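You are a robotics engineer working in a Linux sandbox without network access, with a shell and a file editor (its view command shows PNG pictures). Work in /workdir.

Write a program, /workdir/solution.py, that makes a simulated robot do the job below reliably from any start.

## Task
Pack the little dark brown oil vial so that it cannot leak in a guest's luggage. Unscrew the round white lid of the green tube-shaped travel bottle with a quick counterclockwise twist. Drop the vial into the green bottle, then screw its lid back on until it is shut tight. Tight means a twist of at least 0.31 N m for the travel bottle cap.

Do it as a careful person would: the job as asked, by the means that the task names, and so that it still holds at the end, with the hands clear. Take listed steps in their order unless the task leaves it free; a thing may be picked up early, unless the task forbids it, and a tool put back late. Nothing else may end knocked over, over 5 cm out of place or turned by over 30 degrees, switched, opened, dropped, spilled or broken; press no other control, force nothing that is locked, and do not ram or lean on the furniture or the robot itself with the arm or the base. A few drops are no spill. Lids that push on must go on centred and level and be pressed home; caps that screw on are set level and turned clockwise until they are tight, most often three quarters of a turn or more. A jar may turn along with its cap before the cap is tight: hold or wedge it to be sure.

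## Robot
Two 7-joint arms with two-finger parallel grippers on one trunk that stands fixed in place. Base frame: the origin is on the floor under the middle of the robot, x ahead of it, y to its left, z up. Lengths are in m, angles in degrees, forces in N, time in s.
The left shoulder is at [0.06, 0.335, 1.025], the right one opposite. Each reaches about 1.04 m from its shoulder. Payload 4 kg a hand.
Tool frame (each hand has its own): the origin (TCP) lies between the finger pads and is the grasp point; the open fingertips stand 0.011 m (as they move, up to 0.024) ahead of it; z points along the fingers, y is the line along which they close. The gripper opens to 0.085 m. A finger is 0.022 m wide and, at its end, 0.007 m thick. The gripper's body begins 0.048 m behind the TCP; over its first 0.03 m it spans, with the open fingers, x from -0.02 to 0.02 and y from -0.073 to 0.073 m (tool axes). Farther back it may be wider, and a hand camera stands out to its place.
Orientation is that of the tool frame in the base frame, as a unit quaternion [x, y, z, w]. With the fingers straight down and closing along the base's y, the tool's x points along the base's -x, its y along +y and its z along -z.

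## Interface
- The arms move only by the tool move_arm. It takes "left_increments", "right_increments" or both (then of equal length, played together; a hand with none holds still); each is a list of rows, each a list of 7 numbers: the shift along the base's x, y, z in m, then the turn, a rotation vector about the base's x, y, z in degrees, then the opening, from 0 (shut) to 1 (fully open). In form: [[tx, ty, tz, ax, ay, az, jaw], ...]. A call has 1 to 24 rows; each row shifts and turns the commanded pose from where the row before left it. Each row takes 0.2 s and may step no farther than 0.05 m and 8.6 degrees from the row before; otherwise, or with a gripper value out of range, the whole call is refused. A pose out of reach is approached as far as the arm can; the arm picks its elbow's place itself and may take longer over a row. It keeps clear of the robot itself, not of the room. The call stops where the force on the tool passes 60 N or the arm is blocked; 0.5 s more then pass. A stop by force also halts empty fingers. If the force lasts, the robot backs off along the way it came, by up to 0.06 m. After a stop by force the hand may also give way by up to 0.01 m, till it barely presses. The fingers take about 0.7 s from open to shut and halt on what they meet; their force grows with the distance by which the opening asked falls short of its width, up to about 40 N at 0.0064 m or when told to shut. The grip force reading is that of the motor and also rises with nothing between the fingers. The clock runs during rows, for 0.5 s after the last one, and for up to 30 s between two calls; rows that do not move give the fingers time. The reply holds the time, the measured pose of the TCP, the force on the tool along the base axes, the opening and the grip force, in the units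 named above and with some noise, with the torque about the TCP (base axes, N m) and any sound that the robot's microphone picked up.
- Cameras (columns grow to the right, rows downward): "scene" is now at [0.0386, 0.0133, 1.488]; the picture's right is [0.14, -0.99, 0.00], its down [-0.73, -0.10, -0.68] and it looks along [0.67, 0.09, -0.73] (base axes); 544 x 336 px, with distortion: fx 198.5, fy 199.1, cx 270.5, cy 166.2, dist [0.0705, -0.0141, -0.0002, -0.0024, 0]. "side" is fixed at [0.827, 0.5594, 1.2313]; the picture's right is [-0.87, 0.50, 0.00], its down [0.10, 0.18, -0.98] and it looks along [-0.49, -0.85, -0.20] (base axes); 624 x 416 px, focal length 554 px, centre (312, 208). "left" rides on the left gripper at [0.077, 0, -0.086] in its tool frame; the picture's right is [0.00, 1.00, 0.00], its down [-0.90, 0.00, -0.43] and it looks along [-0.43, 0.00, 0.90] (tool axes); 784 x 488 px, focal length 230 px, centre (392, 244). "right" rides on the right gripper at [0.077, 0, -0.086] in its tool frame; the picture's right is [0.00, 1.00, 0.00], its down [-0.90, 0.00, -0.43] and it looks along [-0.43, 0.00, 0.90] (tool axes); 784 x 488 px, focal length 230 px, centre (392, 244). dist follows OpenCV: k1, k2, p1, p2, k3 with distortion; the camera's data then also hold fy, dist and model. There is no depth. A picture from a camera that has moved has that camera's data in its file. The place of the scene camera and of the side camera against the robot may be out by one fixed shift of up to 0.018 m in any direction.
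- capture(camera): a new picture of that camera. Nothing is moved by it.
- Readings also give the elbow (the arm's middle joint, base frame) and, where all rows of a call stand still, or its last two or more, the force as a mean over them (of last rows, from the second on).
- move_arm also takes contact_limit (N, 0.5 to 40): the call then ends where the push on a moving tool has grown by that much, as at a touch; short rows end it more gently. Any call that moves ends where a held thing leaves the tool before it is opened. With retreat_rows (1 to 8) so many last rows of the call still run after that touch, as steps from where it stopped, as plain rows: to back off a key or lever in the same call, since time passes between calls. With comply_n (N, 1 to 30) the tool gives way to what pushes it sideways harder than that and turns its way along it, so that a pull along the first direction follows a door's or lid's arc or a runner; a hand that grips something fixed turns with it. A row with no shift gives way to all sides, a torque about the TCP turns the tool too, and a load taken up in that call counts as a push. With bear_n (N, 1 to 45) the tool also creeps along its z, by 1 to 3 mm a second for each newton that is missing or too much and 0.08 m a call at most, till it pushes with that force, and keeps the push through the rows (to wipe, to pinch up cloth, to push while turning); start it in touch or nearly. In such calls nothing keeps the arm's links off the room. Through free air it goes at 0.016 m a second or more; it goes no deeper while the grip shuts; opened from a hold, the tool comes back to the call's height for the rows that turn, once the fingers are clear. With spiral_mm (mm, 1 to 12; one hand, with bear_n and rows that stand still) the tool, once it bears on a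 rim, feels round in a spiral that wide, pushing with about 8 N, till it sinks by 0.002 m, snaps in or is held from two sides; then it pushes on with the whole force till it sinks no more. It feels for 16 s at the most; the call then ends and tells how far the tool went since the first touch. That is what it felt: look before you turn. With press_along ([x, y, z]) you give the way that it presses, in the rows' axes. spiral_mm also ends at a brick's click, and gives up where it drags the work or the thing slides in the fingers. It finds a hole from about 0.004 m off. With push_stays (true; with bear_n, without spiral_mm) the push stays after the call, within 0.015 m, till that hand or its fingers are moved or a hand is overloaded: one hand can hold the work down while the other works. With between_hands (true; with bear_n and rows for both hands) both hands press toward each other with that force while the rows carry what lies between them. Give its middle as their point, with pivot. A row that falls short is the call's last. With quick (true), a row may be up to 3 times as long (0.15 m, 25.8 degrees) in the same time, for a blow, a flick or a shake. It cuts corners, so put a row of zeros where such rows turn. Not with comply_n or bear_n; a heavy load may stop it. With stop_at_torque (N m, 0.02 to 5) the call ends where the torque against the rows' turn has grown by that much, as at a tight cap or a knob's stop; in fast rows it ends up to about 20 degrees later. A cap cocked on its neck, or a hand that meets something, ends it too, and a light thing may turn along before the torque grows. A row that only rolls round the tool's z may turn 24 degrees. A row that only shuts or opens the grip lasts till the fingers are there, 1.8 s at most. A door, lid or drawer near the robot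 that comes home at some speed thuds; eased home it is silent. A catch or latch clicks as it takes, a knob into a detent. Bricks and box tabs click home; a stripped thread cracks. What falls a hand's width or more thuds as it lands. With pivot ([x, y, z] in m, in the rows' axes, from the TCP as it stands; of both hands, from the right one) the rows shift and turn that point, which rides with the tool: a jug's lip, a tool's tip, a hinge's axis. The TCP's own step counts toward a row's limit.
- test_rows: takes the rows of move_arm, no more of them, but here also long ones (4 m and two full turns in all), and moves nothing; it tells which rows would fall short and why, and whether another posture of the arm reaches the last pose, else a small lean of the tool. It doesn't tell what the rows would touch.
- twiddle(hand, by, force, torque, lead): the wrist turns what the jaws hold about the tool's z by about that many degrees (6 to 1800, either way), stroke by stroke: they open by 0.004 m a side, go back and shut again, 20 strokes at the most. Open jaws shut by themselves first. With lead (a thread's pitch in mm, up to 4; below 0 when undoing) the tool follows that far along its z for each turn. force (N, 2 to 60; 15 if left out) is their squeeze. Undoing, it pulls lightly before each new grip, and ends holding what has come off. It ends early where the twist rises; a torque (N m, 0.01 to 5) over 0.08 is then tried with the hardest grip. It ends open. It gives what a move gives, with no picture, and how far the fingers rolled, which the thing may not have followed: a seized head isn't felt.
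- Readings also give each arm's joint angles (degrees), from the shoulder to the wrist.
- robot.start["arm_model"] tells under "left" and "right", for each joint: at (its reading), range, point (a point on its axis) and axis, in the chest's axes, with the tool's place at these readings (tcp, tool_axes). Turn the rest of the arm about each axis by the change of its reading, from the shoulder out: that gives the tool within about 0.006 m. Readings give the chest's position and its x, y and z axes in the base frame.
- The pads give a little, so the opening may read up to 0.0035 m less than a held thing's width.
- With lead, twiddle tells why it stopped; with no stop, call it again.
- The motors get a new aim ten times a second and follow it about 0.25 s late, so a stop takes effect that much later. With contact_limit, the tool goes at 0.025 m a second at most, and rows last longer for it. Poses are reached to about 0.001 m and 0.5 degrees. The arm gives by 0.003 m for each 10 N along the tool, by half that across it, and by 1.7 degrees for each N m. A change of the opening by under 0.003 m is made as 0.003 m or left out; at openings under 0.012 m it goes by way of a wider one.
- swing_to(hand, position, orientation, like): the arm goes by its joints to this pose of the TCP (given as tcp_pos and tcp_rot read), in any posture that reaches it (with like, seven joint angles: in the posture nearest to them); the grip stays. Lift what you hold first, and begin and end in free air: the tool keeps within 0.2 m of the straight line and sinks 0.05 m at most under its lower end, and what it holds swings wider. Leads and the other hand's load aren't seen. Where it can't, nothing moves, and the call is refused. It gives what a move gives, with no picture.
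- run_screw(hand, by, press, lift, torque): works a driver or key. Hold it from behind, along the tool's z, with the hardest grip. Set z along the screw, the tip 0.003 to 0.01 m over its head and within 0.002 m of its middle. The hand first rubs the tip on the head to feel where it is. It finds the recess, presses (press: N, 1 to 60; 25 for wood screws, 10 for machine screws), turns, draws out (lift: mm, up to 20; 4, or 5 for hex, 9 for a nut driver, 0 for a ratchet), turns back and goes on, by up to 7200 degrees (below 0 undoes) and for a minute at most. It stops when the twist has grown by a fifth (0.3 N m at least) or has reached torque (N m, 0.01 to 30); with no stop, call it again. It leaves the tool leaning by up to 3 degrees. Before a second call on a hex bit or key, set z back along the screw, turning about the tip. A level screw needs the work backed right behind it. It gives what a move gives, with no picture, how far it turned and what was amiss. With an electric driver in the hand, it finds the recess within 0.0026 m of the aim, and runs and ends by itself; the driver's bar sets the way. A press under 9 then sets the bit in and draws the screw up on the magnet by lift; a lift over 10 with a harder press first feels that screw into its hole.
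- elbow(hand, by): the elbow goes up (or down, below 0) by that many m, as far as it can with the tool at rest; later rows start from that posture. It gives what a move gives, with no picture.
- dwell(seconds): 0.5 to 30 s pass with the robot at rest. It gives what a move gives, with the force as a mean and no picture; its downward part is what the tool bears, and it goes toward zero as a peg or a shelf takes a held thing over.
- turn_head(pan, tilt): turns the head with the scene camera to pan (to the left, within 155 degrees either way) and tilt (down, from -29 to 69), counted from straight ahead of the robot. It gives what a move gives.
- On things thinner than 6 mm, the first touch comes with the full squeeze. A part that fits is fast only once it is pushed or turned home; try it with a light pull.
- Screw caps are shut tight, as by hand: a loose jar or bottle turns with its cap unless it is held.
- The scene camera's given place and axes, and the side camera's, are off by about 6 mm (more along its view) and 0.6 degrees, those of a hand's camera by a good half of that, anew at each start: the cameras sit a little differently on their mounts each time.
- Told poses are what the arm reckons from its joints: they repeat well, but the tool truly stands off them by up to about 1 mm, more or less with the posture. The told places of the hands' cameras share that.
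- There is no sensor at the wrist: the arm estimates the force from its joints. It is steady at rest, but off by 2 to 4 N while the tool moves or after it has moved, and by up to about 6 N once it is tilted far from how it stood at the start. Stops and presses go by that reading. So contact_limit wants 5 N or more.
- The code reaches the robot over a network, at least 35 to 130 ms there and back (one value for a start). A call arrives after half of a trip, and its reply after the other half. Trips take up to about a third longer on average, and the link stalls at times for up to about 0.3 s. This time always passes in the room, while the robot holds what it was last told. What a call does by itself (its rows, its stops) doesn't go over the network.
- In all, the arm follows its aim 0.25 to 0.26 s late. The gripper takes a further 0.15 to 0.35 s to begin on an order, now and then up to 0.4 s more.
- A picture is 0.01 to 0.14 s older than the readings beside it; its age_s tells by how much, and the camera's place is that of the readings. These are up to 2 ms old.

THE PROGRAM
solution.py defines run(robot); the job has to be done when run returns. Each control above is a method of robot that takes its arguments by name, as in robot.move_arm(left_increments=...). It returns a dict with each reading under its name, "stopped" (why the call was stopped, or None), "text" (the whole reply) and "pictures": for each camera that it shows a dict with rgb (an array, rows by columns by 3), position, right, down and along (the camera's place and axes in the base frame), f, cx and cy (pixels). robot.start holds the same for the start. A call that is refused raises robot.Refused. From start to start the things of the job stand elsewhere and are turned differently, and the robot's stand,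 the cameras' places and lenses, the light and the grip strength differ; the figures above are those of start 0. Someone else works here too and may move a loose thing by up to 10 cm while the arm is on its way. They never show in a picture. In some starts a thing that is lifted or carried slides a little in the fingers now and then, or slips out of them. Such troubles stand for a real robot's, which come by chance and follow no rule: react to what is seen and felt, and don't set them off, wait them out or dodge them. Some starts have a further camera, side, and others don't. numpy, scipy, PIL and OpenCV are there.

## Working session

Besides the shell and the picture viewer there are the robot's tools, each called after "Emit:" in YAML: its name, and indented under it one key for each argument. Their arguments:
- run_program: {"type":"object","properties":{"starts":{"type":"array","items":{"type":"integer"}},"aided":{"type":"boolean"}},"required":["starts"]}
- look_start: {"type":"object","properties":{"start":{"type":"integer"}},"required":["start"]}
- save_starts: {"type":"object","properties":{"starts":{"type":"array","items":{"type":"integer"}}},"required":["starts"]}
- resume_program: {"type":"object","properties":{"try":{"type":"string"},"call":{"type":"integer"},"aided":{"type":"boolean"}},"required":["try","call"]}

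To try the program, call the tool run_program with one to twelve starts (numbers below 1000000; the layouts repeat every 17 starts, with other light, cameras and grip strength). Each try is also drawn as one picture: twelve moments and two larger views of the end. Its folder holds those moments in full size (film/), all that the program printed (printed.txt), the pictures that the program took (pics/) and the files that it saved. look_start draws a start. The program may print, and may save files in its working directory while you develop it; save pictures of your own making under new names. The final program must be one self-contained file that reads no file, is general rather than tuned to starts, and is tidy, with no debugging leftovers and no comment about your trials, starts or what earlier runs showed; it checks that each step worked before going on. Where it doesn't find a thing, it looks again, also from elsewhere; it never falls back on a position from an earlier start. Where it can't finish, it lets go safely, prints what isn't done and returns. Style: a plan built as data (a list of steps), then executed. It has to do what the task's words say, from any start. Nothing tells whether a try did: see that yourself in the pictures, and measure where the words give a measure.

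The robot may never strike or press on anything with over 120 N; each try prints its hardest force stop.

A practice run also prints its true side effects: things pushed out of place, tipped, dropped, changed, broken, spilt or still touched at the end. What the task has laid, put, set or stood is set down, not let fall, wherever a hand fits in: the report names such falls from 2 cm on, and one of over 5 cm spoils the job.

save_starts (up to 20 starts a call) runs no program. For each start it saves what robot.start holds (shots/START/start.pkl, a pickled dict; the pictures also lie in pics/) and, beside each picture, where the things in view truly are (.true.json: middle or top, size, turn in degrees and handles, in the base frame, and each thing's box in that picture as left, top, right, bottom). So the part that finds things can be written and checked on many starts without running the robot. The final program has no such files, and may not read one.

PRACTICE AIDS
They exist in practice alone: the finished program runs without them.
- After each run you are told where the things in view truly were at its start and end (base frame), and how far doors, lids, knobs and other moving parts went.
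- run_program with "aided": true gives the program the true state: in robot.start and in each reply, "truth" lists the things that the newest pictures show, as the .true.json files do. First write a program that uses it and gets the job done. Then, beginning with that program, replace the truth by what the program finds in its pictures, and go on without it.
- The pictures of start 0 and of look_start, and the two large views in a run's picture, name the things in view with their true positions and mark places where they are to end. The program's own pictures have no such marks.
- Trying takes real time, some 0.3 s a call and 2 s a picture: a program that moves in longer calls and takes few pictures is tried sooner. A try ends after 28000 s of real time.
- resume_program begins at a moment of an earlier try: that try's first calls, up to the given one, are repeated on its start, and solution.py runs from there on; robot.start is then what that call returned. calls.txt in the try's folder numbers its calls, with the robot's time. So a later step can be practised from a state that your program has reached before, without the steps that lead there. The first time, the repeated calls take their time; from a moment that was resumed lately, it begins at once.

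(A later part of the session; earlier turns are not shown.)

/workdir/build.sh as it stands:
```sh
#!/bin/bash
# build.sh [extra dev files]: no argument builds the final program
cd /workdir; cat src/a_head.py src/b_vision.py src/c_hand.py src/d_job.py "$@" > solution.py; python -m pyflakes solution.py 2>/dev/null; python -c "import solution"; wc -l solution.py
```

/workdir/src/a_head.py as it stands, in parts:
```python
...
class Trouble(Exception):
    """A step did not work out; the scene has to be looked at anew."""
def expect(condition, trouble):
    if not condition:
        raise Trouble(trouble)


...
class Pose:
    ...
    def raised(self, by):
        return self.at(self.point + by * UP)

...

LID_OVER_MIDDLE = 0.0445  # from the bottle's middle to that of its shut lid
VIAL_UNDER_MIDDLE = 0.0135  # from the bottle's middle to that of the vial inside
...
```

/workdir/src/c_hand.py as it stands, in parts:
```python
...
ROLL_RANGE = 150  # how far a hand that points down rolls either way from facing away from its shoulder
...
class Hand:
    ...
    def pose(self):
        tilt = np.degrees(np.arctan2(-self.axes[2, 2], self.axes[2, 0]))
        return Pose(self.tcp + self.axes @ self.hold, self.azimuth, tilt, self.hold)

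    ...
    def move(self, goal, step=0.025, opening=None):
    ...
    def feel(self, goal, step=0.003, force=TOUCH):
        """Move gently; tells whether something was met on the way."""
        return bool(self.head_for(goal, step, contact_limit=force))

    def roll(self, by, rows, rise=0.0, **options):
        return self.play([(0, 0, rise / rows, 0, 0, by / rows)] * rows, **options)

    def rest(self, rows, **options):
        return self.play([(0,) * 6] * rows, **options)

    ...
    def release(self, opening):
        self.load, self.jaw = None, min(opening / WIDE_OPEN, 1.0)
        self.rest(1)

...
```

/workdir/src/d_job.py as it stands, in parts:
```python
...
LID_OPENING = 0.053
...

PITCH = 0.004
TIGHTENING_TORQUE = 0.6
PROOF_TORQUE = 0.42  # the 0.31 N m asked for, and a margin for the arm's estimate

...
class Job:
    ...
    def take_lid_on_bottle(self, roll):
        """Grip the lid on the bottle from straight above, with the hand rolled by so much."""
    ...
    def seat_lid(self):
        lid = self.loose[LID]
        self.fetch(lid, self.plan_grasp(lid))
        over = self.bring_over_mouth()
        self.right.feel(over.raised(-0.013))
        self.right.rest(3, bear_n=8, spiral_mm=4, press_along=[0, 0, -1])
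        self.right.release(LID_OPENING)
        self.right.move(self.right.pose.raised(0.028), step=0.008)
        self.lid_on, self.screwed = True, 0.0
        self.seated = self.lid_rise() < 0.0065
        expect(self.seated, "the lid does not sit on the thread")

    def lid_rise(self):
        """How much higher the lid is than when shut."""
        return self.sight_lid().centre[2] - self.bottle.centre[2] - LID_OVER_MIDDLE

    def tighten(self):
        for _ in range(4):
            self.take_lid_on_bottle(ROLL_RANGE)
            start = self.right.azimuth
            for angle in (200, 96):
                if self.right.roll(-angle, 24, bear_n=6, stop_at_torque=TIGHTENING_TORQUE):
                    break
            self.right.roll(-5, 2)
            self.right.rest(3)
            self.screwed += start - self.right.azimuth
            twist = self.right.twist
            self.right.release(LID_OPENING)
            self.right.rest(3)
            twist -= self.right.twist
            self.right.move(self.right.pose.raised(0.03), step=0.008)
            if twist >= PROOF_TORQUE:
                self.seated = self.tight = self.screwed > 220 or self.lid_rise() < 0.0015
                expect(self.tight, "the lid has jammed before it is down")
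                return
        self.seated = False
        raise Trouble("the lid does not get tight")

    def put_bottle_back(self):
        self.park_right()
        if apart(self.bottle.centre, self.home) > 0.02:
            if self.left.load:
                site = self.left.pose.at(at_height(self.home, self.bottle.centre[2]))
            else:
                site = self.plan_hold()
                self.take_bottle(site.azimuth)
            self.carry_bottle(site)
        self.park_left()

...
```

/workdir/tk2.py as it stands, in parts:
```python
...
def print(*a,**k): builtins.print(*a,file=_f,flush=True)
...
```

```bash
cd /workdir && for s in 36 37 39; do echo S$s; sed -n '/== set the lid on/,/== put the b/p' runs/014_start$s/log.txt | grep -v '^ \*' | tail -22 | cut -c1-230; done; grep -n "" runs/014_start36/calls.txt | sed -n 66,68p | cut -c1-600
```

```text
S36
  62 t108 r n4 j0.69  [650.3, -150.5, 885.9] F [0.7, -0.6, 0.9] Tz -0.11 w 59.2 j7 126.8 
  63 t110 r n1 j0.00  [650.3, -150.3, 886.0] F [-0.4, -0.8, 0.9] Tz -0.01 w 40.4 j7 127.1 
  64 t112 r n8 j0.00  [650.0, -149.6, 997.5] F [2.2, -1.8, 1.5] Tz -0.17 w 40.4 j7 132.1 
  65 t114 r n8 j0.00  [602.0, -50.7, 997.8] F [2.9, -1.7, 0.8] Tz -0.07 w 40.4 j7 130.8 
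  66 t116 r n5 j0.00 {'contact_limit': 7} [602.0, -51.3, 983.9] F [1.5, -0.9, 0.6] Tz -0.15 w 40.4 j7 130.1 
  67 t134 r n3 j0.00 {'bear_n': 8, 'spiral_mm': 4, 'press_along': [0, 0, -1]} [602.0, -51.1, 975.0] F [-0.7, -3.1, 8.6] Tz -0.28 w 40.4 j7 130.5 
  68 t136 r n1 j0.62  [602.0, -51.3, 975.0] F [-0.2, -1.1, -0.2] Tz -0.24 w 53.2 j7 130.5 
  69 t137 r n4 j0.62  [600.5, -49.7, 997.4] F [2.1, 0.8, 1.9] Tz -0.23 w 53.2 j7 131.9 
  70 t138 r n1 j0.62  [602.0, -51.2, 1003.4] F [-0.3, 0.8, -0.2] Tz -0.02 w 53.2 j7 132.1 
== screw the lid tight
  73 t140 r n1 j0.74  [602.0, -51.0, 1003.2] F [-1.7, -0.5, 1.4] Tz 0.02 w 63.1 j7 131.6 
  76 t141 r n2 j0.62  [601.6, -51.1, 989.3] F [1.5, -0.5, -0.1] Tz -0.08 w 53.2 j7 131.6 
  77 t142 r n3 j0.62  [601.4, -51.4, 973.8] F [1.1, -3.3, -0.3] Tz -0.06 w 53.2 j7 130.5 
  78 t144 r n1 j0.00  [601.5, -51.2, 974.2] F [1.9, -2.2, 0.8] Tz -0.03 w 40.4 j7 130.5 
  79 t150 r n24 j0.00 {'bear_n': 6, 'stop_at_torque': 0.6} [601.7, -51.0, 972.2] F [-1.0, -1.5, 4.2] Tz -0.2 w 40.4 j7 -53.1 
  80 t154 r n24 j0.00 {'bear_n': 6, 'stop_at_torque': 0.6} [601.5, -51.1, 971.7] F [0.0, -0.7, 1.2] Tz -0.04 w 40.4 j7 -107.1 stopped in row 16 (right hand): the torque grew by the amount asked; the commanded pose is now 
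  81 t155 r n2 j0.00  [601.3, -51.0, 971.6] F [1.7, -2.1, 0.4] Tz 0.42 w 40.4 j7 -110.6 
  82 t156 r n3 j0.00  [601.3, -51.0, 971.6] F [1.7, -1.8, 0.5] Tz 0.43 w 40.4 j7 -110.7 
  83 t158 r n1 j0.62  [601.3, -51.0, 971.7] F [1.9, -0.5, 0.4] Tz 0.0 w 53.2 j7 -111.7 
  84 t159 r n3 j0.62  [601.3, -51.0, 971.6] F [1.9, -0.6, 0.3] Tz -0.01 w 53.2 j7 -111.7 
  85 t160 r n4 j0.62  [601.5, -50.7, 1002.2] F [0.9, -0.8, 0.3] Tz -0.06 w 53.2 j7 -111.7 
== put the bottle back
S37
  65 t113 r n4 j0.69  [621.0, -150.8, 887.5] F [-0.4, -2.6, 1.1] Tz 0.09 w 59.2 j7 125.9 
  66 t115 r n1 j0.00  [620.9, -150.7, 887.9] F [-0.4, -2.6, 1.2] Tz 0.09 w 40.8 j7 125.9 
  67 t117 r n8 j0.00  [620.7, -150.0, 999.0] F [-0.3, -0.7, 0.4] Tz 0.02 w 40.8 j7 130.8 
  68 t119 r n7 j0.00  [601.3, -51.6, 998.6] F [-0.1, -2.2, -0.5] Tz -0.02 w 40.8 j7 132.3 
  69 t121 r n5 j0.00 {'contact_limit': 7} [599.5, -50.3, 985.8] F [0.0, -1.4, 1.1] Tz 0.16 w 40.8 j7 131.1 
  70 t139 r n3 j0.00 {'bear_n': 8, 'spiral_mm': 4, 'press_along': [0, 0, -1]} [599.6, -49.3, 976.8] F [-2.7, -4.7, 9.4] Tz -0.02 w 40.8 j7 131.2 
  71 t140 r n1 j0.62  [599.4, -49.5, 976.7] F [-0.5, -2.3, 1.5] Tz -0.02 w 53.6 j7 131.2 
  72 t142 r n4 j0.62  [599.7, -47.4, 999.6] F [0.3, -1.1, 0.5] Tz 0.04 w 53.6 j7 132.3 
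  73 t143 r n1 j0.62  [599.5, -49.7, 1004.5] F [-0.2, -2.0, -0.9] Tz -0.02 w 53.6 j7 132.8 
== screw the lid tight
  76 t144 r n1 j0.74  [600.8, -50.4, 1004.7] F [0.0, -1.8, -1.8] Tz -0.12 w 63.6 j7 132.9 
  79 t146 r n2 j0.62  [599.2, -50.6, 991.6] F [-0.4, -1.7, -0.6] Tz 0.05 w 53.6 j7 132.0 
  80 t147 r n4 j0.62  [598.6, -49.9, 976.0] F [-1.0, -2.5, 0.4] Tz 0.14 w 53.6 j7 131.4 
  81 t149 r n1 j0.00  [598.5, -49.7, 975.9] F [-1.2, -2.7, 0.4] Tz 0.07 w 40.8 j7 131.4 
  82 t155 r n24 j0.00 {'bear_n': 6, 'stop_at_torque': 0.6} [601.4, -50.1, 974.0] F [2.3, -2.1, 6.6] Tz 0.18 w 40.8 j7 -51.8 
  83 t160 r n24 j0.00 {'bear_n': 6, 'stop_at_torque': 0.6} [599.7, -50.6, 973.2] F [-2.3, -1.6, -0.2] Tz 0.0 w 40.8 j7 -117.9 stopped in row 19 (right hand): the torque grew by the amount asked; the commanded pose is now 
  84 t161 r n2 j0.00  [599.4, -50.5, 973.2] F [-3.4, -1.7, 1.7] Tz 0.9 w 40.8 j7 -121.3 
  85 t162 r n3 j0.00  [599.4, -50.5, 973.2] F [-3.3, -1.3, 1.2] Tz 0.88 w 40.8 j7 -121.3 
  86 t164 r n1 j0.62  [600.6, -50.3, 973.3] F [-1.5, -1.2, 0.5] Tz 0.03 w 53.6 j7 -122.4 
  87 t165 r n3 j0.62  [600.5, -50.2, 973.4] F [-1.5, -1.3, 0.8] Tz 0.04 w 53.6 j7 -122.4 
  88 t166 r n4 j0.62  [599.9, -50.7, 1003.1] F [-0.9, -1.6, 0.9] Tz 0.05 w 53.6 j7 -122.7 
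== put the bottle back
S39
  66 t118 r n2 j0.00  [611.4, -230.4, 905.7] F [-0.4, 1.1, -2.8] Tz 0.09 w 40.5 j7 122.5 
  67 t120 r n7 j0.00  [606.7, -139.8, 905.3] F [-0.6, 0.7, -0.3] Tz -0.02 w 40.5 j7 115.2 
  68 t122 r n7 j0.00  [606.1, -139.5, 997.9] F [0.9, 0.1, -2.7] Tz -0.05 w 40.5 j7 119.6 
  69 t124 r n7 j0.00  [602.4, -48.9, 996.8] F [0.7, -0.5, -1.4] Tz 0.04 w 40.5 j7 130.1 
  70 t126 r n5 j0.00 {'contact_limit': 7} [602.3, -50.4, 984.0] F [0.1, 0.0, -1.5] Tz 0.0 w 40.5 j7 129.8 
  71 t144 r n3 j0.00 {'bear_n': 8, 'spiral_mm': 4, 'press_along': [0, 0, -1]} [601.6, -49.1, 974.4] F [-0.1, -1.8, 6.6] Tz 0.1 w 40.5 j7 129.0 
  72 t145 r n1 j0.62  [601.6, -49.2, 974.4] F [-0.7, 0.6, -1.9] Tz 0.13 w 53.0 j7 129.0 
  73 t146 r n4 j0.62  [600.4, -47.5, 997.2] F [-0.2, 0.4, -2.1] Tz -0.08 w 53.0 j7 130.5 
  74 t147 r n1 j0.62  [602.1, -49.1, 1002.5] F [0.7, -0.1, 1.1] Tz 0.01 w 53.0 j7 131.2 
== screw the lid tight
  77 t149 r n1 j0.74  [602.0, -49.0, 1002.3] F [0.7, 0.1, 1.1] Tz 0.01 w 63.2 j7 131.2 
  80 t150 r n2 j0.62  [601.5, -49.8, 989.7] F [0.2, -0.9, -0.6] Tz 0.05 w 53.0 j7 130.4 
  81 t152 r n4 j0.62  [601.7, -49.4, 974.2] F [-1.6, -1.8, -1.2] Tz -0.02 w 53.0 j7 129.6 
  82 t154 r n1 j0.00  [601.5, -49.3, 974.3] F [-1.6, -1.8, -1.2] Tz -0.05 w 40.5 j7 129.6 
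  83 t160 r n24 j0.00 {'bear_n': 6, 'stop_at_torque': 0.6} [602.1, -49.3, 972.4] F [0.7, -1.3, 7.6] Tz 0.1 w 40.5 j7 -54.1 
  84 t165 r n24 j0.00 {'bear_n': 6, 'stop_at_torque': 0.6} [601.0, -49.2, 971.5] F [0.1, -0.2, -2.7] Tz -0.28 w 40.5 j7 -123.0 stopped in row 21 (right hand): the torque grew by the amount asked; the commanded pose is now 
  85 t166 r n2 j0.00  [600.7, -49.1, 971.5] F [-1.5, -1.8, -1.8] Tz 0.96 w 40.5 j7 -125.8 
  86 t167 r n3 j0.00  [600.8, -49.1, 971.5] F [-1.8, -1.8, -1.7] Tz 0.96 w 40.5 j7 -125.8 
  87 t168 r n1 j0.62  [601.6, -49.4, 971.3] F [0.4, 0.2, -0.7] Tz -0.05 w 53.0 j7 -127.2 
  88 t170 r n3 j0.62  [601.6, -49.4, 971.5] F [0.3, 0.2, -0.6] Tz -0.05 w 53.0 j7 -127.2 
  89 t171 r n4 j0.62  [601.3, -49.0, 1001.4] F [1.7, 1.8, -1.7] Tz -0.03 w 53.0 j7 -127.4 
== put the bottle back
66:66 116.0 s move_arm
67:67 133.9 s move_arm
68:68 135.9 s move_arm
```

```bash
cd /workdir && for f in runs/01[34]*/log.txt; do a=$(grep -B1 "'quick'" $f | head -1 | sed 's/.*\[[^,]*, [^,]*, \([0-9.]*\)\] F.*/\1/'); b=$(sed -n '/== lay the lid/,/== drop/p' $f | grep -A1 contact_limit | tail -1 | sed 's/.*\[[^,]*, [^,]*, \([0-9.]*\)\] F.*/\1/'); python -c "print(867+$a-$b)"; done
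python - <<'E'
p='/workdir/src/d_job.py'; s=open(p).read()
s=s.replace("""        self.right.feel(over.raised(-0.013))
        self.right.rest(3, bear_n=8, spiral_mm=4, press_along=[0, 0, -1])
""","""        on_thread = over.raised(-0.015 - THREAD_BELOW_RIM)
        self.right.feel(on_thread.raised(-0.004))
        if self.right.pose.point[2] > on_thread.point[2] + 0.003:
            self.right.rest(3, bear_n=8, spiral_mm=4, press_along=[0, 0, -1])
""")
s=s.replace("""            self.right.roll(-5, 2)
            self.right.rest(3)
""","""                self.snug_up()
""")
old=s[s.index("    def tighten(self):"):s.index("    def put_bottle_back")]
new='''    def turn_home(self):
        """Turn the gripped lid clockwise till it resists; gives the twist that it then bears at rest."""
        for angle in (200, 90):
            if self.right.roll(-angle, 24, bear_n=6, stop_at_torque=TIGHTENING_TORQUE):
                for nudge in (4, 2, 2, 2, 2, 2, 2):
                    self.right.roll(-nudge, 2)
                    if self.right.twist >= TIGHTENING_TORQUE:
                        break
                break
        self.right.rest(3)
        twist = self.right.twist
        self.right.release(LID_OPENING)
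        self.right.rest(3)
        return twist - self.right.twist

    def tighten(self):
        for _ in range(4):
            self.take_lid_on_bottle(ROLL_RANGE)
            start = self.right.azimuth
            twist = self.turn_home()
            self.screwed += start - self.right.azimuth
            self.right.move(self.right.pose.raised(0.03), step=0.008)
            if twist >= PROOF_TORQUE:
                self.seated = self.tight = self.screwed > 220 or self.lid_rise() < 0.0015
                expect(self.tight, "the lid has jammed before it is down")
                return
        self.seated = False
        raise Trouble("the lid does not get tight")

'''
s=s.replace(old,new)
s=s.replace("PITCH = 0.004\n","PITCH = 0.004\nTHREAD_BELOW_RIM = 0.0075  # how far the lid sinks over the neck before it has to be turned\n")
s=s.replace("PROOF_TORQUE = 0.42","PROOF_TORQUE = 0.45")
open(p,'w').write(s)
E
sed -i 's/^LID_OVER_MIDDLE = 0.0445/LID_OVER_MIDDLE = 0.0453/' src/b_vision.py; ./build.sh src/z_dev.py
```

```text
953.8000000000001
953.0
953.3
953.1
953.3000000000001
952.5999999999999
953.6999999999999
1184 solution.py
```

Emit:
run_program:
  starts: [41,42,43,44,45,46,47,48,49,50]
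  aided: true

```text
start 41: the program ran to its end; ended at 184 s after 103 calls; force stops 0; side effects: none; picture: runs/015_start41/film.png
truly, at the start (base frame, m): travel bottle middle [0.673, 0.142, 0.908], turned 12.0 degrees; lavender oil vial middle [0.714, -0.12, 0.891], turned 173.0 degrees; travel bottle cap middle [0.673, 0.142, 0.953], turned 12.0 degrees
truly, at the end (base frame, m): travel bottle middle [0.674, 0.144, 0.908], turned 4.0 degrees; lavender oil vial middle [0.68, 0.146, 0.895], turned 117.0 degrees; alarm test key middle [0.695, 0.436, 0.896], slid to -0.0 (shut 0.0, open 0.003); travel bottle cap middle [0.674, 0.144, 0.953], turned 33.0 degrees; smoke alarm middle [0.71, 0.45, 0.877], turned -100.0 degrees
truly, parts that move: alarm test key slides from 0 (shut) to 3 (open) mm: -0 at the start, -0 to -0 on the way, -0 at the end; spare cells drawer slides from 0 (shut) to 304 (open) mm: 0 at the start, 0 to 0 on the way, 0 at the end; tap parts drawer slides from 0 (shut) to 304 (open) mm: 0 at the start, 0 to 0 on the way, 0 at the end; spare soaps drawer slides from 0 (shut) to 304 (open) mm: 0 at the start, 0 to 0 on the way, 0 at the end; door keys drawer slides from 0 (shut) to 304 (open) mm: 0 at the start, 0 to 0 on the way, 0 at the end
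Done: the vial is in the bottle and the lid is tight.

start 42: the program ran to its end; ended at 362 s after 176 calls; force stops 0; side effects: none; picture: runs/015_start42/film.png
truly, at the start (base frame, m): travel bottle middle [0.677, -0.063, 0.908], turned -35.0 degrees; lavender oil vial middle [0.608, -0.249, 0.891], turned -23.0 degrees; travel bottle cap middle [0.677, -0.063, 0.953], turned -35.0 degrees; travel bottle cap middle [0.771, -0.09, 0.953], turned 90.0 degrees; alarm test key middle [0.645, 0.336, 0.896], slid to -0.0 (shut 0.0, open 0.003)
truly, at the end (base frame, m): travel bottle middle [0.678, -0.064, 0.908], turned -34.0 degrees; lavender oil vial middle [0.675, -0.063, 0.895], turned -14.0 degrees; alarm test key middle [0.645, 0.336, 0.896], slid to -0.0 (shut 0.0, open 0.003); smoke alarm middle [0.66, 0.35, 0.877], turned -100.0 degrees; travel bottle cap middle [0.678, -0.064, 0.953], turned -5.0 degrees; travel bottle cap middle [0.771, -0.09, 0.953], turned 90.0 degrees; plain soap round middle [0.83, -0.32, 0.869], turned 90.0 degrees; travel bottle middle [0.771, -0.09, 0.908], turned 90.0 degrees
truly, parts that move: alarm test key slides from 0 (shut) to 3 (open) mm: -0 at the start, -0 to -0 on the way, -0 at the end; spare cells drawer slides from 0 (shut) to 304 (open) mm: 0 at the start, 0 to 0 on the way, 0 at the end; shampoo refill pump slides from 0 (shut) to 16 (open) mm: -0 at the start, -0 to -0 on the way, -0 at the end; spare soaps drawer slides from 0 (shut) to 304 (open) mm: 0 at the start, 0 to 0 on the way, 0 at the end
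Could not check the result: the bottle does not stand shut with the vial inside.
Could not stand up what has fallen: the bottle is no longer where it was.
Could not stand up what has fallen: the bottle is no longer where it was.
Could not stand up what has fallen: the bottle is no longer where it was.
Could not stand up what has fallen: the bottle is no longer where it was.
Could not stand up what has fallen: the bottle is out of reach.
Could not stand up what has fallen: the bottle is no longer where it was.
Could not stand up what has fallen: the bottle is no longer where it was.
Not done: vial in the bottle, lid screwed back tight, final check.

start 43: the program ran to its end; ended at 181 s after 105 calls; force stops 0; side effects: none; picture: runs/015_start43/film.png
truly, at the start (base frame, m): travel bottle middle [0.531, 0.127, 0.908], turned 60.0 degrees; lavender oil vial middle [0.505, -0.13, 0.891], turned -51.0 degrees; travel bottle cap middle [0.531, 0.127, 0.953], turned 60.0 degrees; alarm test key middle [0.595, 0.387, 0.896], slid to -0.0 (shut 0.0, open 0.003)
truly, at the end (base frame, m): travel bottle middle [0.531, 0.127, 0.908], turned 62.0 degrees; lavender oil vial middle [0.527, 0.128, 0.895], turned -39.0 degrees; alarm test key middle [0.595, 0.387, 0.896], slid to -0.0 (shut 0.0, open 0.003); smoke alarm middle [0.61, 0.4, 0.877], turned -100.0 degrees; travel bottle cap middle [0.531, 0.127, 0.953], turned 97.0 degrees; plain soap round middle [0.78, -0.15, 0.869], turned 90.0 degrees; travel bottle cap middle [0.871, -0.04, 0.953], turned 90.0 degrees; plain soap round middle [0.795, -0.21, 0.869], turned 90.0 degrees; travel bottle cap middle [0.871, 0.03, 0.953], turned 90.0 degrees; plain soap round middle [0.78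, -0.27, 0.869], turned 90.0 degrees; travel bottle middle [0.871, -0.04, 0.908], turned 90.0 degrees; light bulb middle [0.84, 0.33, 0.907], turned 90.0 degrees; travel bottle middle [0.871, 0.03, 0.908], turned 90.0 degrees
truly, parts that move: alarm test key slides from 0 (shut) to 3 (open) mm: -0 at the start, -0 to -0 on the way, -0 at the end; spare cells drawer slides from 0 (shut) to 304 (open) mm: 0 at the start, 0 to 0 on the way, 0 at the end; tap parts drawer slides from 0 (shut) to 304 (open) mm: 0 at the start, 0 to 0 on the way, 0 at the end; spare soaps drawer slides from 0 (shut) to 304 (open) mm: 0 at the start, 0 to 0 on the way, 0 at the end
Done: the vial is in the bottle and the lid is tight.

start 44: the program ran to its end; ended at 184 s after 105 calls; force stops 0; side effects: none; picture: runs/015_start44/film.png
truly, at the start (base frame, m): travel bottle middle [0.538, 0.119, 0.908], turned 35.0 degrees; lavender oil vial middle [0.538, -0.086, 0.891], turned 167.0 degrees; travel bottle cap middle [0.538, 0.119, 0.953], turned 35.0 degrees; travel bottle cap middle [0.76, -0.04, 0.953], turned 90.0 degrees; alarm test key middle [0.645, 0.386, 0.896], slid to -0.0 (shut 0.0, open 0.003); travel bottle cap middle [0.76, 0.03, 0.953], turned 90.0 degrees; travel bottle middle [0.76, -0.04, 0.908], turned 90.0 degrees; smoke alarm middle [0.66, 0.4, 0.877], turned -100.0 degrees; travel bottle middle [0.76, 0.03, 0.908], turned 90.0 degrees
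truly, at the end (base frame, m): travel bottle middle [0.54, 0.119, 0.908], turned 33.0 degrees; lavender oil vial middle [0.54, 0.119, 0.895], turned 158.0 degrees; travel bottle cap middle [0.54, 0.119, 0.953], turned 63.0 degrees; alarm test key middle [0.645, 0.386, 0.896], slid to -0.0 (shut 0.0, open 0.003); smoke alarm middle [0.66, 0.4, 0.877], turned -100.0 degrees; travel bottle cap middle [0.76, -0.04, 0.953], turned 90.0 degrees; travel bottle cap middle [0.76, 0.03, 0.953], turned 90.0 degrees; travel bottle middle [0.76, -0.04, 0.908], turned 90.0 degrees; travel bottle middle [0.76, 0.03, 0.908], turned 90.0 degrees; plain soap round middle [0.83, -0.15, 0.869], turned 90.0 degrees
truly, parts that move: alarm test key slides from 0 (shut) to 3 (open) mm: -0 at the start, -0 to -0 on the way, -0 at the end; spare cells drawer slides from 0 (shut) to 304 (open) mm: 0 at the start, 0 to 0 on the way, 0 at the end; tap parts drawer slides from 0 (shut) to 304 (open) mm: 0 at the start, 0 to 0 on the way, 0 at the end; spare soaps drawer slides from 0 (shut) to 304 (open) mm: 0 at the start, 0 to 0 on the way, 0 at the end
Done: the vial is in the bottle and the lid is tight.

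start 45: the program ran to its end; ended at 171 s after 101 calls; force stops 0; side effects: none; picture: runs/015_start45/film.png
truly, at the start (base frame, m): travel bottle middle [0.56, 0.052, 0.908], turned -157.0 degrees; lavender oil vial middle [0.585, -0.065, 0.891], turned -124.0 degrees; travel bottle cap middle [0.56, 0.052, 0.953], turned -157.0 degrees; travel bottle cap middle [0.752, 0.08, 0.953], turned 90.0 degrees; travel bottle cap middle [0.752, 0.01, 0.953], turned 90.0 degrees; alarm test key middle [0.645, 0.436, 0.896], slid to -0.0 (shut 0.0, open 0.003); travel bottle middle [0.752, 0.08, 0.908], turned 90.0 degrees; travel bottle middle [0.752, 0.01, 0.908], turned 90.0 degrees; smoke alarm middle [0.66, 0.45, 0.877], turned -100.0 degrees
truly, at the end (base frame, m): travel bottle middle [0.559, 0.032, 0.908], turned -164.0 degrees; lavender oil vial middle [0.558, 0.032, 0.895], turned -122.0 degrees; travel bottle cap middle [0.559, 0.032, 0.953], turned -134.0 degrees; alarm test key middle [0.645, 0.436, 0.896], slid to -0.0 (shut 0.0, open 0.003); smoke alarm middle [0.66, 0.45, 0.877], turned -100.0 degrees; travel bottle cap middle [0.752, 0.01, 0.953], turned 90.0 degrees; travel bottle cap middle [0.752, 0.08, 0.953], turned 90.0 degrees; travel bottle middle [0.752, 0.01, 0.908], turned 90.0 degrees; travel bottle middle [0.752, 0.08, 0.908], turned 90.0 degrees; plain soap round middle [0.83, -0.1, 0.869], turned 90.0 degrees; plain soap round middle [0.845, -0.16, 0.869], turned 90.0 degrees; plain soap round middle [0.83, -0.22, 0.869], turned 90.0 degrees
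truly, parts that move: alarm test key slides from 0 (shut) to 3 (open) mm: -0 at the start, -0 to -0 on the way, -0 at the end; spare cells drawer slides from 0 (shut) to 304 (open) mm: 0 at the start, 0 to 0 on the way, 0 at the end; spare soaps drawer slides from 0 (shut) to 304 (open) mm: 0 at the start, 0 to 0 on the way, 0 at the end; door keys drawer slides from 0 (shut) to 304 (open) mm: 0 at the start, 0 to 0 on the way, 0 at the end
Done: the vial is in the bottle and the lid is tight.

start 46: the program ran to its end; ended at 186 s after 106 calls; force stops 0; side effects: none; picture: runs/015_start46/film.png
truly, at the start (base frame, m): travel bottle middle [0.674, -0.008, 0.908], turned 134.0 degrees; lavender oil vial middle [0.535, -0.282, 0.891], turned -44.0 degrees; travel bottle cap middle [0.674, -0.008, 0.953], turned 134.0 degrees
truly, at the end (base frame, m): travel bottle middle [0.675, -0.01, 0.908], turned 133.0 degrees; lavender oil vial middle [0.67, -0.009, 0.895], turned -11.0 degrees; travel bottle cap middle [0.675, -0.01, 0.953], turned 165.0 degrees; alarm test key middle [0.645, 0.336, 0.896], slid to -0.0 (shut 0.0, open 0.003); smoke alarm middle [0.66, 0.35, 0.877], turned -100.0 degrees; travel bottle cap middle [0.801, -0.09, 0.953], turned 90.0 degrees; travel bottle cap middle [0.801, -0.02, 0.953], turned 90.0 degrees; travel bottle middle [0.801, -0.09, 0.908], turned 90.0 degrees; travel bottle middle [0.801, -0.02, 0.908], turned 90.0 degrees; plain soap round middle [0.83, -0.2, 0.869], turned 90.0 degrees
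truly, parts that move: alarm test key slides from 0 (shut) to 3 (open) mm: -0 at the start, -0 to -0 on the way, -0 at the end; spare cells drawer slides from 0 (shut) to 304 (open) mm: 0 at the start, 0 to 0 on the way, 0 at the end; spare soaps drawer slides from 0 (shut) to 304 (open) mm: 0 at the start, 0 to 0 on the way, 0 at the end
Done: the vial is in the bottle and the lid is tight.

start 47: the program ran to its end; ended at 184 s after 105 calls; force stops 0; side effects: none; picture: runs/015_start47/film.png
truly, at the start (base frame, m): travel bottle middle [0.519, 0.002, 0.908], turned -26.0 degrees; lavender oil vial middle [0.508, -0.117, 0.891], turned -162.0 degrees; travel bottle cap middle [0.519, 0.002, 0.953], turned -26.0 degrees; travel bottle cap middle [0.703, 0.03, 0.953], turned 90.0 degrees; alarm test key middle [0.595, 0.386, 0.896], slid to -0.0 (shut 0.0, open 0.003); travel bottle middle [0.703, 0.03, 0.908], turned 90.0 degrees; travel bottle cap middle [0.703, -0.04, 0.953], turned 90.0 degrees; smoke alarm middle [0.61, 0.4, 0.877], turned -100.0 degrees; travel bottle middle [0.703, -0.04, 0.908], turned 90.0 degrees
truly, at the end (base frame, m): travel bottle middle [0.518, 0.001, 0.908], turned -25.0 degrees; lavender oil vial middle [0.518, 0.001, 0.895], turned -159.0 degrees; travel bottle cap middle [0.518, 0.001, 0.953], turned -7.0 degrees; alarm test key middle [0.595, 0.386, 0.896], slid to -0.0 (shut 0.0, open 0.003); smoke alarm middle [0.61, 0.4, 0.877], turned -100.0 degrees; travel bottle cap middle [0.703, -0.04, 0.953], turned 90.0 degrees; travel bottle cap middle [0.703, 0.03, 0.953], turned 90.0 degrees; travel bottle middle [0.703, -0.04, 0.908], turned 90.0 degrees; travel bottle middle [0.703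, 0.03, 0.908], turned 90.0 degrees; plain soap round middle [0.78, -0.15, 0.869], turned 90.0 degrees; plain soap round middle [0.795, -0.21, 0.869], turned 90.0 degrees; plain soap round middle [0.78, -0.27, 0.869], turned 90.0 degrees; light bulb middle [0.84, 0.33, 0.907], turned 90.0 degrees
truly, parts that move: alarm test key slides from 0 (shut) to 3 (open) mm: -0 at the start, -0 to -0 on the way, -0 at the end; spare cells drawer slides from 0 (shut) to 304 (open) mm: 0 at the start, 0 to 0 on the way, 0 at the end; shampoo refill pump slides from 0 (shut) to 16 (open) mm: -0 at the start, -0 to -0 on the way, -0 at the end; spare soaps drawer slides from 0 (shut) to 304 (open) mm: 0 at the start, 0 to 0 on the way, 0 at the end
Done: the vial is in the bottle and the lid is tight.

start 48: the program ran to its end; ended at 181 s after 102 calls; force stops 0; side effects: none; picture: runs/015_start48/film.png
truly, at the start (base frame, m): travel bottle middle [0.704, 0.01, 0.908], turned -100.0 degrees; lavender oil vial middle [0.71, -0.245, 0.891], turned -77.0 degrees; travel bottle cap middle [0.704, 0.01, 0.953], turned -100.0 degrees; alarm test key middle [0.645, 0.336, 0.896], slid to -0.0 (shut 0.0, open 0.003); smoke alarm middle [0.66, 0.35, 0.877], turned -100.0 degrees
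truly, at the end (base frame, m): travel bottle middle [0.705, 0.008, 0.908], turned -100.0 degrees; lavender oil vial middle [0.705, 0.008, 0.895], turned -112.0 degrees; alarm test key middle [0.645, 0.336, 0.896], slid to -0.0 (shut 0.0, open 0.003); travel bottle cap middle [0.705, 0.008, 0.953], turned -68.0 degrees; smoke alarm middle [0.66, 0.35, 0.877], turned -100.0 degrees; plain soap round middle [0.83, -0.2, 0.869], turned 90.0 degrees
truly, parts that move: alarm test key slides from 0 (shut) to 3 (open) mm: -0 at the start, -0 to -0 on the way, -0 at the end; spare cells drawer slides from 0 (shut) to 304 (open) mm: 0 at the start, 0 to 0 on the way, 0 at the end; spare soaps drawer slides from 0 (shut) to 304 (open) mm: 0 at the start, 0 to 0 on the way, 0 at the end
Done: the vial is in the bottle and the lid is tight.

start 49: the program ran to its end; ended at 193 s after 120 calls; force stops 0; side effects: none; picture: runs/015_start49/film.png
truly, at the start (base frame, m): travel bottle middle [0.628, -0.017, 0.908], turned 48.0 degrees; lavender oil vial middle [0.66, -0.213, 0.891], turned -64.0 degrees; travel bottle cap middle [0.628, -0.017, 0.953], turned 48.0 degrees; alarm test key middle [0.595, 0.387, 0.896], slid to -0.0 (shut 0.0, open 0.003)
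truly, at the end (base frame, m): travel bottle middle [0.63, -0.018, 0.908], turned 51.0 degrees; lavender oil vial middle [0.631, -0.018, 0.895], turned -46.0 degrees; travel bottle cap middle [0.63, -0.018, 0.953], turned 84.0 degrees; alarm test key middle [0.595, 0.387, 0.896], slid to -0.0 (shut 0.0, open 0.003); smoke alarm middle [0.61, 0.4, 0.877], turned -100.0 degrees; plain soap round middle [0.78, -0.15, 0.869], turned 90.0 degrees; travel bottle cap middle [0.862, -0.04, 0.953], turned 90.0 degrees; plain soap round middle [0.795, -0.21, 0.869], turned 90.0 degrees; travel bottle cap middle [0.862, 0.03, 0.953], turned 90.0 degrees; plain soap round middle [0.78, -0.27, 0.869], turned 90.0 degrees; travel bottle middle [0.862, -0.04, 0.908], turned 90.0 degrees; travel bottle middle [0.862, 0.03, 0.908], turned 90.0 degrees; light bulb middle [0.84, 0.33, 0.907], turned 90.0 degrees
truly, parts that move: alarm test key slides from 0 (shut) to 3 (open) mm: -0 at the start, -0 to -0 on the way, -0 at the end; spare cells drawer slides from 0 (shut) to 304 (open) mm: 0 at the start, 0 to 0 on the way, 0 at the end; spare soaps drawer slides from 0 (shut) to 304 (open) mm: 0 at the start, 0 to 0 on the way, 0 at the end
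Done: the vial is in the bottle and the lid is tight.

start 50: the program ran to its end; ended at 180 s after 106 calls; force stops 0; side effects: none; picture: runs/015_start50/film.png
truly, at the start (base frame, m): travel bottle middle [0.636, 0.01, 0.908], turned -34.0 degrees; lavender oil vial middle [0.534, -0.151, 0.891], turned 47.0 degrees; travel bottle cap middle [0.636, 0.01, 0.953], turned -34.0 degrees; travel bottle cap middle [0.77, -0.04, 0.953], turned 90.0 degrees
truly, at the end (base frame, m): travel bottle middle [0.637, 0.011, 0.908], turned -33.0 degrees; lavender oil vial middle [0.638, 0.01, 0.895], turned 41.0 degrees; travel bottle cap middle [0.637, 0.011, 0.953], turned -5.0 degrees; alarm test key middle [0.645, 0.386, 0.896], slid to -0.0 (shut 0.0, open 0.003); smoke alarm middle [0.66, 0.4, 0.877], turned -100.0 degrees; travel bottle cap middle [0.77, -0.04, 0.953], turned 90.0 degrees; travel bottle cap middle [0.77, 0.03, 0.953], turned 90.0 degrees; travel bottle middle [0.77, -0.04, 0.908], turned 90.0 degrees; travel bottle middle [0.77, 0.03, 0.908], turned 90.0 degrees; plain soap round middle [0.83, -0.15, 0.869], turned 90.0 degrees
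truly, parts that move: alarm test key slides from 0 (shut) to 3 (open) mm: -0 at the start, -0 to -0 on the way, -0 at the end; spare cells drawer slides from 0 (shut) to 304 (open) mm: 0 at the start, 0 to 0 on the way, 0 at the end; spare soaps drawer slides from 0 (shut) to 304 (open) mm: 0 at the start, 0 to 0 on the way, 0 at the end; shampoo refill pump slides from 0 (shut) to 16 (open) mm: -0 at the start, -0 to -0 on the way, -0 at the end
Done: the vial is in the bottle and the lid is tight.
```

```bash
cd /workdir && python sm.py 015 | cut -c1-700; grep "locate" runs/015_start42/log.txt | head -3; sed -n '/== set the lid on/,/== put the b/p' runs/015_start49/log.txt | cut -c1-170 | tail -42
```

```text
start41 |calibr |find b b.30(2.2,-0.3,0.5) v.58(0.5,-0.2,0.0) |hold t |unscre l.77(-0.7,-0.4,0.9) A860.9 |lay th |drop t az78 t65 v.57(-1.5,0.1,0.9) v.59(-0.5,1.8,0.9) |set th az164 t90 l.78(-0.8,-0.5,0.9) l.74(-1.4,-0.3,0.9) sp:it sank and be l.75(-0.9,-0.1,0.9) L3.0 |screw l.74(-1.0,-0.0,0.9) Tz0.94/0.19 |put th |check b.20(2.8,0.0,1.4)
start42 |calibr |find b b.34(-1.2,1.2,0.5) v.63(0.1,0.7,0.0) |hold t |unscre l.79(0.1,-0.8,0.7) A860.7 |lay th |drop t az159 t90 v.59(-1.2,-0.1,0.7) v.63(-1.5,0.6,0.7) |set th az164 t90 l.76(-0.4,0.7,0.7) l.72(-0.5,0.5,0.7) sp:it sank and be l.73(-0.9,-0.5,0.9) L3.1 |screw l.76(-0.8,-0.6,0.9) Tz0.93/0.1 |put th |check b.23(28.6,-44.8,-26.3) l.47(219.9,55.2,-85.3) v.48(-0.4,-0.0,-3.3) 
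    !! TROUBLE the bottle does not stand shut with the vial inside
    |find b b.22(28.3,-44.3,-26.3) l.48(209.4,-574.3,-85.3) v.49(-0.3,0.1,-3.3) |stand az122 t115 
    !! TROUBLE the bottle is no longer where it was
    |find b b.22(28.5,-44.3,-26.3) l.48(210.3,-572.6,-85.3) v.49(-0.6,0.2,-3.3) |stand az122 t115 
    !! TROUBLE the bottle is no longer where it was
    |find b b.22(28.1,-43.8,-26.3) l.47(206.3,-581.0,-85.3) v.50(-0.8,0.4,-3.3) |stand az122 t115 
    !! TROUBLE the bottle is no longer where it was
    |find b b.22(28.0,-43.6,-26.3) l.47(220.2,56.1,-85.3) v.48(-1.0,0.7,-3.3) |stand az122 t115 
    !! TROUBLE the bottle is no longer where it was
    |find b b.24(246.9,-558.8,-26.3) l.50(208.8,-578.8,-85.3) v.49(-0.6,0.9,-3.3) |stand REACH! 
    !! TROUBLE the bottle is out of reach
    |find b b.23(28.3,-43.9,-26.3) l.46(221.7,55.2,-85.3) v.49(-0.4,0.7,-3.3) |stand az122 t115 
    !! TROUBLE the bottle is no longer where it was
    |find b b.22(28.4,-43.4,-26.3) l.46(220.0,54.8,-85.3) v.49(-0.2,0.1,-3.3) |stand az120 t115 
    !! TROUBLE the bottle is no longer where it was
   
start43 |calibr |find b b.34(0.2,-1.1,0.5) v.49(4.0,-3.8,0.0) |hold t |unscre l.76(-0.1,-0.4,0.9) A860.9 |lay th |drop t az174 t90 v.54(-2.5,-0.2,0.9) v.61(-2.0,0.1,0.9) |set th az177 t90 l.75(-1.4,-0.7,0.9) l.70(-0.8,-0.3,0.9) sp:it sank and be l.74(-1.0,0.5,0.8) L2.9 |screw l.75(-0.8,0.4,0.8) Tz0.6/0.07 |put th |check b.26(0.1,-1.1,1.4)
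start44 |calibr |find b b.31(-1.1,-0.2,0.5) v.59(-2.6,1.2,0.0) |hold t |unscre l.78(-1.2,-0.1,0.8) A860.8 |lay th |drop t az178 t90 v.62(-2.6,0.8,0.8) v.63(-2.3,0.5,0.8) sp:it sank and be |set th az171 t90 l.75(-1.0,0.6,0.8) l.72(-1.0,1.0,0.8) sp:it sank and be l.75(-1.4,-0.2,0.8) L3.0 |screw l.75(-1.6,0.1,1.1) Tz0.77/0.08 |put th |check b.26(-1.1,-0.1,1.3)
start45 |calibr |find b b.32(-1.2,-0.5,0.5) v.60(-1.8,0.9,0.0) |hold t |unscre l.77(-0.7,-1.3,0.8) A860.8 |lay th |drop t az177 t90 v.58(-2.4,0.4,0.8) v.63(-2.7,0.2,0.8) |set th az169 t90 l.73(-1.0,0.4,0.8) l.68(-0.9,0.2,0.8) sp:it sank and be l.74(-1.6,-0.1,1.1) L3.2 |screw l.76(-1.9,0.1,1.1) Tz0.99/0.08 |put th |check b.26(-0.9,0.1,1.3)
start46 |calibr |find b b.45(-1.8,-0.6,0.5) v.62(-1.5,2.2,0.0) |hold t |unscre l.77(-0.4,-0.5,1.1) A861.1 |lay th |drop t az157 t90 v.59(-1.6,0.6,1.1) v.66(-1.8,0.8,1.1) |set th az168 t90 l.73(-0.7,0.8,1.1) l.70(-0.5,0.6,1.1) sp:it sank and be l.74(-0.1,0.5,1.0) L2.8 |screw l.75(-0.2,0.3,1.0) Tz0.42/0.62 |put th |check b.36(-1.4,-0.5,1.6)
start47 |calibr |find b b.36(-0.3,-0.9,0.5) v.55(-0.9,-1.1,0.0) |hold t |unscre l.78(0.4,-0.6,0.7) A860.7 |lay th |drop t az176 t90 v.58(-0.9,0.1,0.7) v.60(-0.9,0.1,0.7) |set th az175 t90 l.76(-0.6,-0.5,0.7) l.74(-0.8,-0.2,0.7) sp:it sank and be l.76(-1.0,-0.2,1.0) L3.2 |screw l.77(-0.9,-0.2,1.0) Tz0.52/0.63 |put th |check b.31(-1.0,-0.9,1.2)
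start48 |calibr |find b b.41(-1.5,-0.5,0.5) v.60(-1.9,-0.6,0.0) |hold t |unscre l.78(0.2,-0.3,1.3) A861.3 |lay th |drop t az68 t65 v.56(-1.2,0.6,1.3) v.58(-0.5,0.2,1.3) |set th az168 t90 l.76(-0.6,-0.1,1.3) l.74(-1.4,0.2,1.3) sp:it sank and be l.74(-1.0,0.0,1.4) L3.0 |screw l.75(-0.9,0.0,1.3) Tz0.61/0.06 |put th |check b.36(-2.3,-0.6,1.8)
start49 |calibr |find b b.39(0.0,-2.5,0.5) v.61(-3.0,-2.3,0.0) |hold t |unscre l.77(-0.6,-2.0,1.0) A861.0 |lay th |drop t az161 t90 v.55(-2.2,-1.1,1.0) v.59(-2.6,-0.6,1.0) |set th az170 t90 l.74(-1.6,-1.7,1.0) l.71(-1.8,-1.3,1.0) sp:it sank and be l.73(-1.9,-1.1,1.6) L3.5 |screw l.74(-1.9,-1.0,1.9) Tz0.57/0.54 l.73(-1.6,-0.8,1.8) Tz0.64/0.02 |put th |check b.34(0.2,-2.3,1.5)
start50 |calibr |find b b.39(-4.4,-2.0,0.5) v.54(0.4,-2.8,0.0) |hold t |unscre l.77(-0.2,-1.0,0.7) A860.7 |lay th |drop t az171 t90 v.56(-2.1,-0.9,0.7) v.59(-2.1,-0.6,0.7) |set th az168 t90 l.76(-1.7,-0.8,0.7) l.72(-1.6,-0.3,0.7) sp:it sank and be l.75(-1.4,-0.5,0.7) L3.0 |screw l.76(-1.6,-0.7,0.8) Tz0.72/0.03 |put th |check b.32(-3.6,-1.9,1.2)
 * locate [pic 5] missing=None lid_on=True vial_in=False bottle [675.8, -61.8, 908.5] ax s0.34 err[-1.2, 1.2, 0.5] tilt0 | vial [608.1, -248.3, 891.0] ax s0.63 err[0.1, 0.7, 0.0] tilt0
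 * locate [pic 24] missing=None lid_on=False vial_in=False bottle [706.6, -108.8, 881.7] ax[0.5, -0.9, 0.0] s0.23 err[28.6, -44.8, -26.3] tilt0 | lid [897.9, -8.8, 867.7] ax s0.47 err[219.9, 55.2, -85.3] tilt0 | vial [674.6, -63.0, 891.7] ax s0.48 err[-0.4, -0.0, -3.3] tilt0
 * locate [pic 27] missing=None lid_on=False vial_in=False bottle [706.3, -108.3, 881.7] ax[0.5, -0.9, 0.0] s0.22 err[28.3, -44.3, -26.3] tilt0 | lid [887.4, -638.3, 867.7] ax s0.48 err[209.4, -574.3, -85.3] tilt0 | vial [674.7, -62.9, 891.7] ax s0.49 err[-0.3, 0.1, -3.3] tilt0
 * sight [pic 17] lid [620.2, -130.3, 868.0] ax s0.71 err[-1.8, -1.3, 1.0] tilt0
  64 t107 r n4 j0.69  [620.7, -129.6, 885.6] F [0.5, 0.3, -1.1] Tz 0.14 w 59.1 j7 121.4 
  65 t109 r n1 j0.00  [620.7, -129.6, 886.0] F [0.6, 0.3, -0.9] Tz 0.15 w 40.9 j7 121.4 
  66 t111 r n8 j0.00  [619.9, -129.1, 999.1] F [-0.3, 1.2, -0.8] Tz -0.05 w 40.9 j7 126.6 
  67 t113 r n7 j0.00  [589.8, -33.8, 996.8] F [0.0, 2.1, -1.5] Tz 0.14 w 40.3 j7 128.4 
  68 t115 r n9 j0.00 {'contact_limit': 7} [589.3, -33.0, 982.9] F [-2.0, 3.4, 0.3] Tz 0.2 w 40.3 j7 127.4 stopped in row 8 (right hand): the force on the tool changed by 
  69 t119 r n3 j0.00 {'bear_n': 8, 'spiral_mm': 4, 'press_along': [0, 0, -1]} [590.3, -32.0, 974.8] F [-2.4, 2.2, 0.8] Tz 0.21 w 40.3 j7 127.6 stopped in row 3 (right han
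  70 t120 r n1 j0.62  [590.3, -32.0, 974.7] F [-1.5, 2.6, 0.6] Tz 0.21 w 53.2 j7 127.6 
  71 t121 r n4 j0.62  [590.1, -31.4, 1003.2] F [0.6, 1.1, 1.0] Tz -0.06 w 53.2 j7 129.4 
 * sight_lid [pic 19] lid [589.1, -32.1, 957.6] ax s0.73 err[-1.9, -1.1, 1.6] tilt0
 * lid_rise [pic 19] 3.5
== screw the lid tight
  74 t123 r n1 j0.74  [589.4, -32.9, 1003.9] F [0.9, 1.4, 0.4] Tz 0.08 w 63.3 j7 129.3 
 * sight_lid [pic 21] lid [589.1, -32.0, 957.9] ax s0.74 err[-1.9, -1.0, 1.9] tilt0
  77 t125 r n2 j0.62  [589.4, -32.6, 990.5] F [0.8, 0.4, -0.1] Tz 0.37 w 53.2 j7 128.6 
  78 t126 r n3 j0.62  [589.2, -31.9, 975.3] F [0.0, 0.1, 1.2] Tz 0.43 w 53.2 j7 127.7 
  79 t128 r n1 j0.00  [589.1, -31.9, 975.7] F [0.1, 0.3, 1.4] Tz 0.42 w 40.3 j7 127.7 
  80 t133 r n24 j0.00 {'bear_n': 6, 'stop_at_torque': 0.6} [591.4, -32.9, 973.5] F [1.2, -0.1, 5.3] Tz 0.14 w 40.3 j7 -55.8 
  81 t138 r n24 j0.00 {'bear_n': 6, 'stop_at_torque': 0.6} [590.1, -32.9, 972.7] F [1.4, 1.9, -1.5] Tz -0.14 w 40.3 j7 -117.8 stopped in row 19 (right hand): the torque g
  82 t139 r n2 j0.00  [589.6, -32.9, 972.7] F [-0.1, 1.2, 0.5] Tz 0.49 w 40.3 j7 -120.0 
  83 t140 r n2 j0.00  [589.3, -33.0, 972.6] F [-0.1, 1.1, 0.6] Tz 0.57 w 40.3 j7 -121.7 
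  84 t141 r n2 j0.00  [589.3, -33.0, 972.5] F [-0.7, 0.6, 0.7] Tz 0.6 w 40.3 j7 -123.8 
  85 t142 r n3 j0.00  [589.3, -32.9, 972.5] F [-0.7, 0.7, 0.5] Tz 0.54 w 40.3 j7 -123.8 
  86 t144 r n1 j0.62  [589.4, -33.0, 972.5] F [-0.7, 1.2, 1.2] Tz 0.11 w 53.2 j7 -124.8 
  87 t145 r n3 j0.62  [589.3, -32.9, 972.5] F [-0.8, 1.3, 1.2] Tz 0.11 w 53.2 j7 -124.8 
  88 t146 r n4 j0.62  [589.7, -33.0, 1003.3] F [0.7, 1.4, -0.7] Tz -0.01 w 53.2 j7 -124.7 
  89 t147 r n1 j0.62  [589.9, -32.9, 1010.5] F [-0.1, 2.0, -0.5] Tz -0.04 w 53.2 j7 -124.5 
  90 t152 r n24 j0.74  [590.0, -33.1, 1010.3] F [0.6, 0.7, -0.1] Tz 0.1 w 63.3 j7 51.8 
  91 t155 r n11 j0.74  [590.0, -32.5, 1010.2] F [0.7, 1.4, -0.5] Tz 0.09 w 63.3 j7 133.4 
  92 t156 r n1 j0.74  [589.1, -32.1, 1003.8] F [2.2, 1.6, -1.6] Tz 0.33 w 63.3 j7 132.2 
 * sight_lid [pic 23] lid [588.4, -31.8, 954.8] ax s0.73 err[-1.6, -0.8, 1.8] tilt0
  95 t157 r n3 j0.62  [588.6, -32.8, 987.0] F [0.1, 0.6, -1.3] Tz 0.09 w 53.2 j7 131.4 
  96 t158 r n3 j0.62  [588.4, -31.7, 973.4] F [-1.8, -0.2, -0.2] Tz 0.46 w 53.2 j7 130.9 
  97 t161 r n1 j0.00  [588.3, -31.6, 973.4] F [-1.8, -0.1, 0.1] Tz 0.46 w 40.3 j7 130.9 
  98 t162 r n24 j0.00 {'bear_n': 6, 'stop_at_torque': 0.6} [588.5, -31.7, 973.3] F [1.3, 1.2, -0.6] Tz -0.37 w 40.9 j7 127.8 stopped in row 2 (right hand): the torque gre
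  99 t162 r n2 j0.00  [587.8, -31.9, 973.5] F [2.9, 0.5, -0.4] Tz 0.49 w 40.9 j7 125.8 
  100 t164 r n2 j0.00  [587.9, -31.8, 973.4] F [2.6, 1.8, -0.5] Tz 0.64 w 40.9 j7 124.0 
  101 t165 r n3 j0.00  [587.9, -31.8, 973.4] F [2.6, 1.6, -0.4] Tz 0.64 w 40.9 j7 124.0 
  102 t166 r n1 j0.62  [587.9, -31.9, 973.5] F [1.1, 1.7, 0.4] Tz 0.02 w 53.5 j7 123.1 
  103 t167 r n3 j0.62  [587.9, -31.8, 973.4] F [1.0, 1.8, 0.5] Tz 0.02 w 53.5 j7 123.1 
  104 t168 r n4 j0.62  [587.2, -31.4, 1004.0] F [1.9, 2.1, 0.6] Tz 0.01 w 53.5 j7 124.6 
== put the bottle back
```

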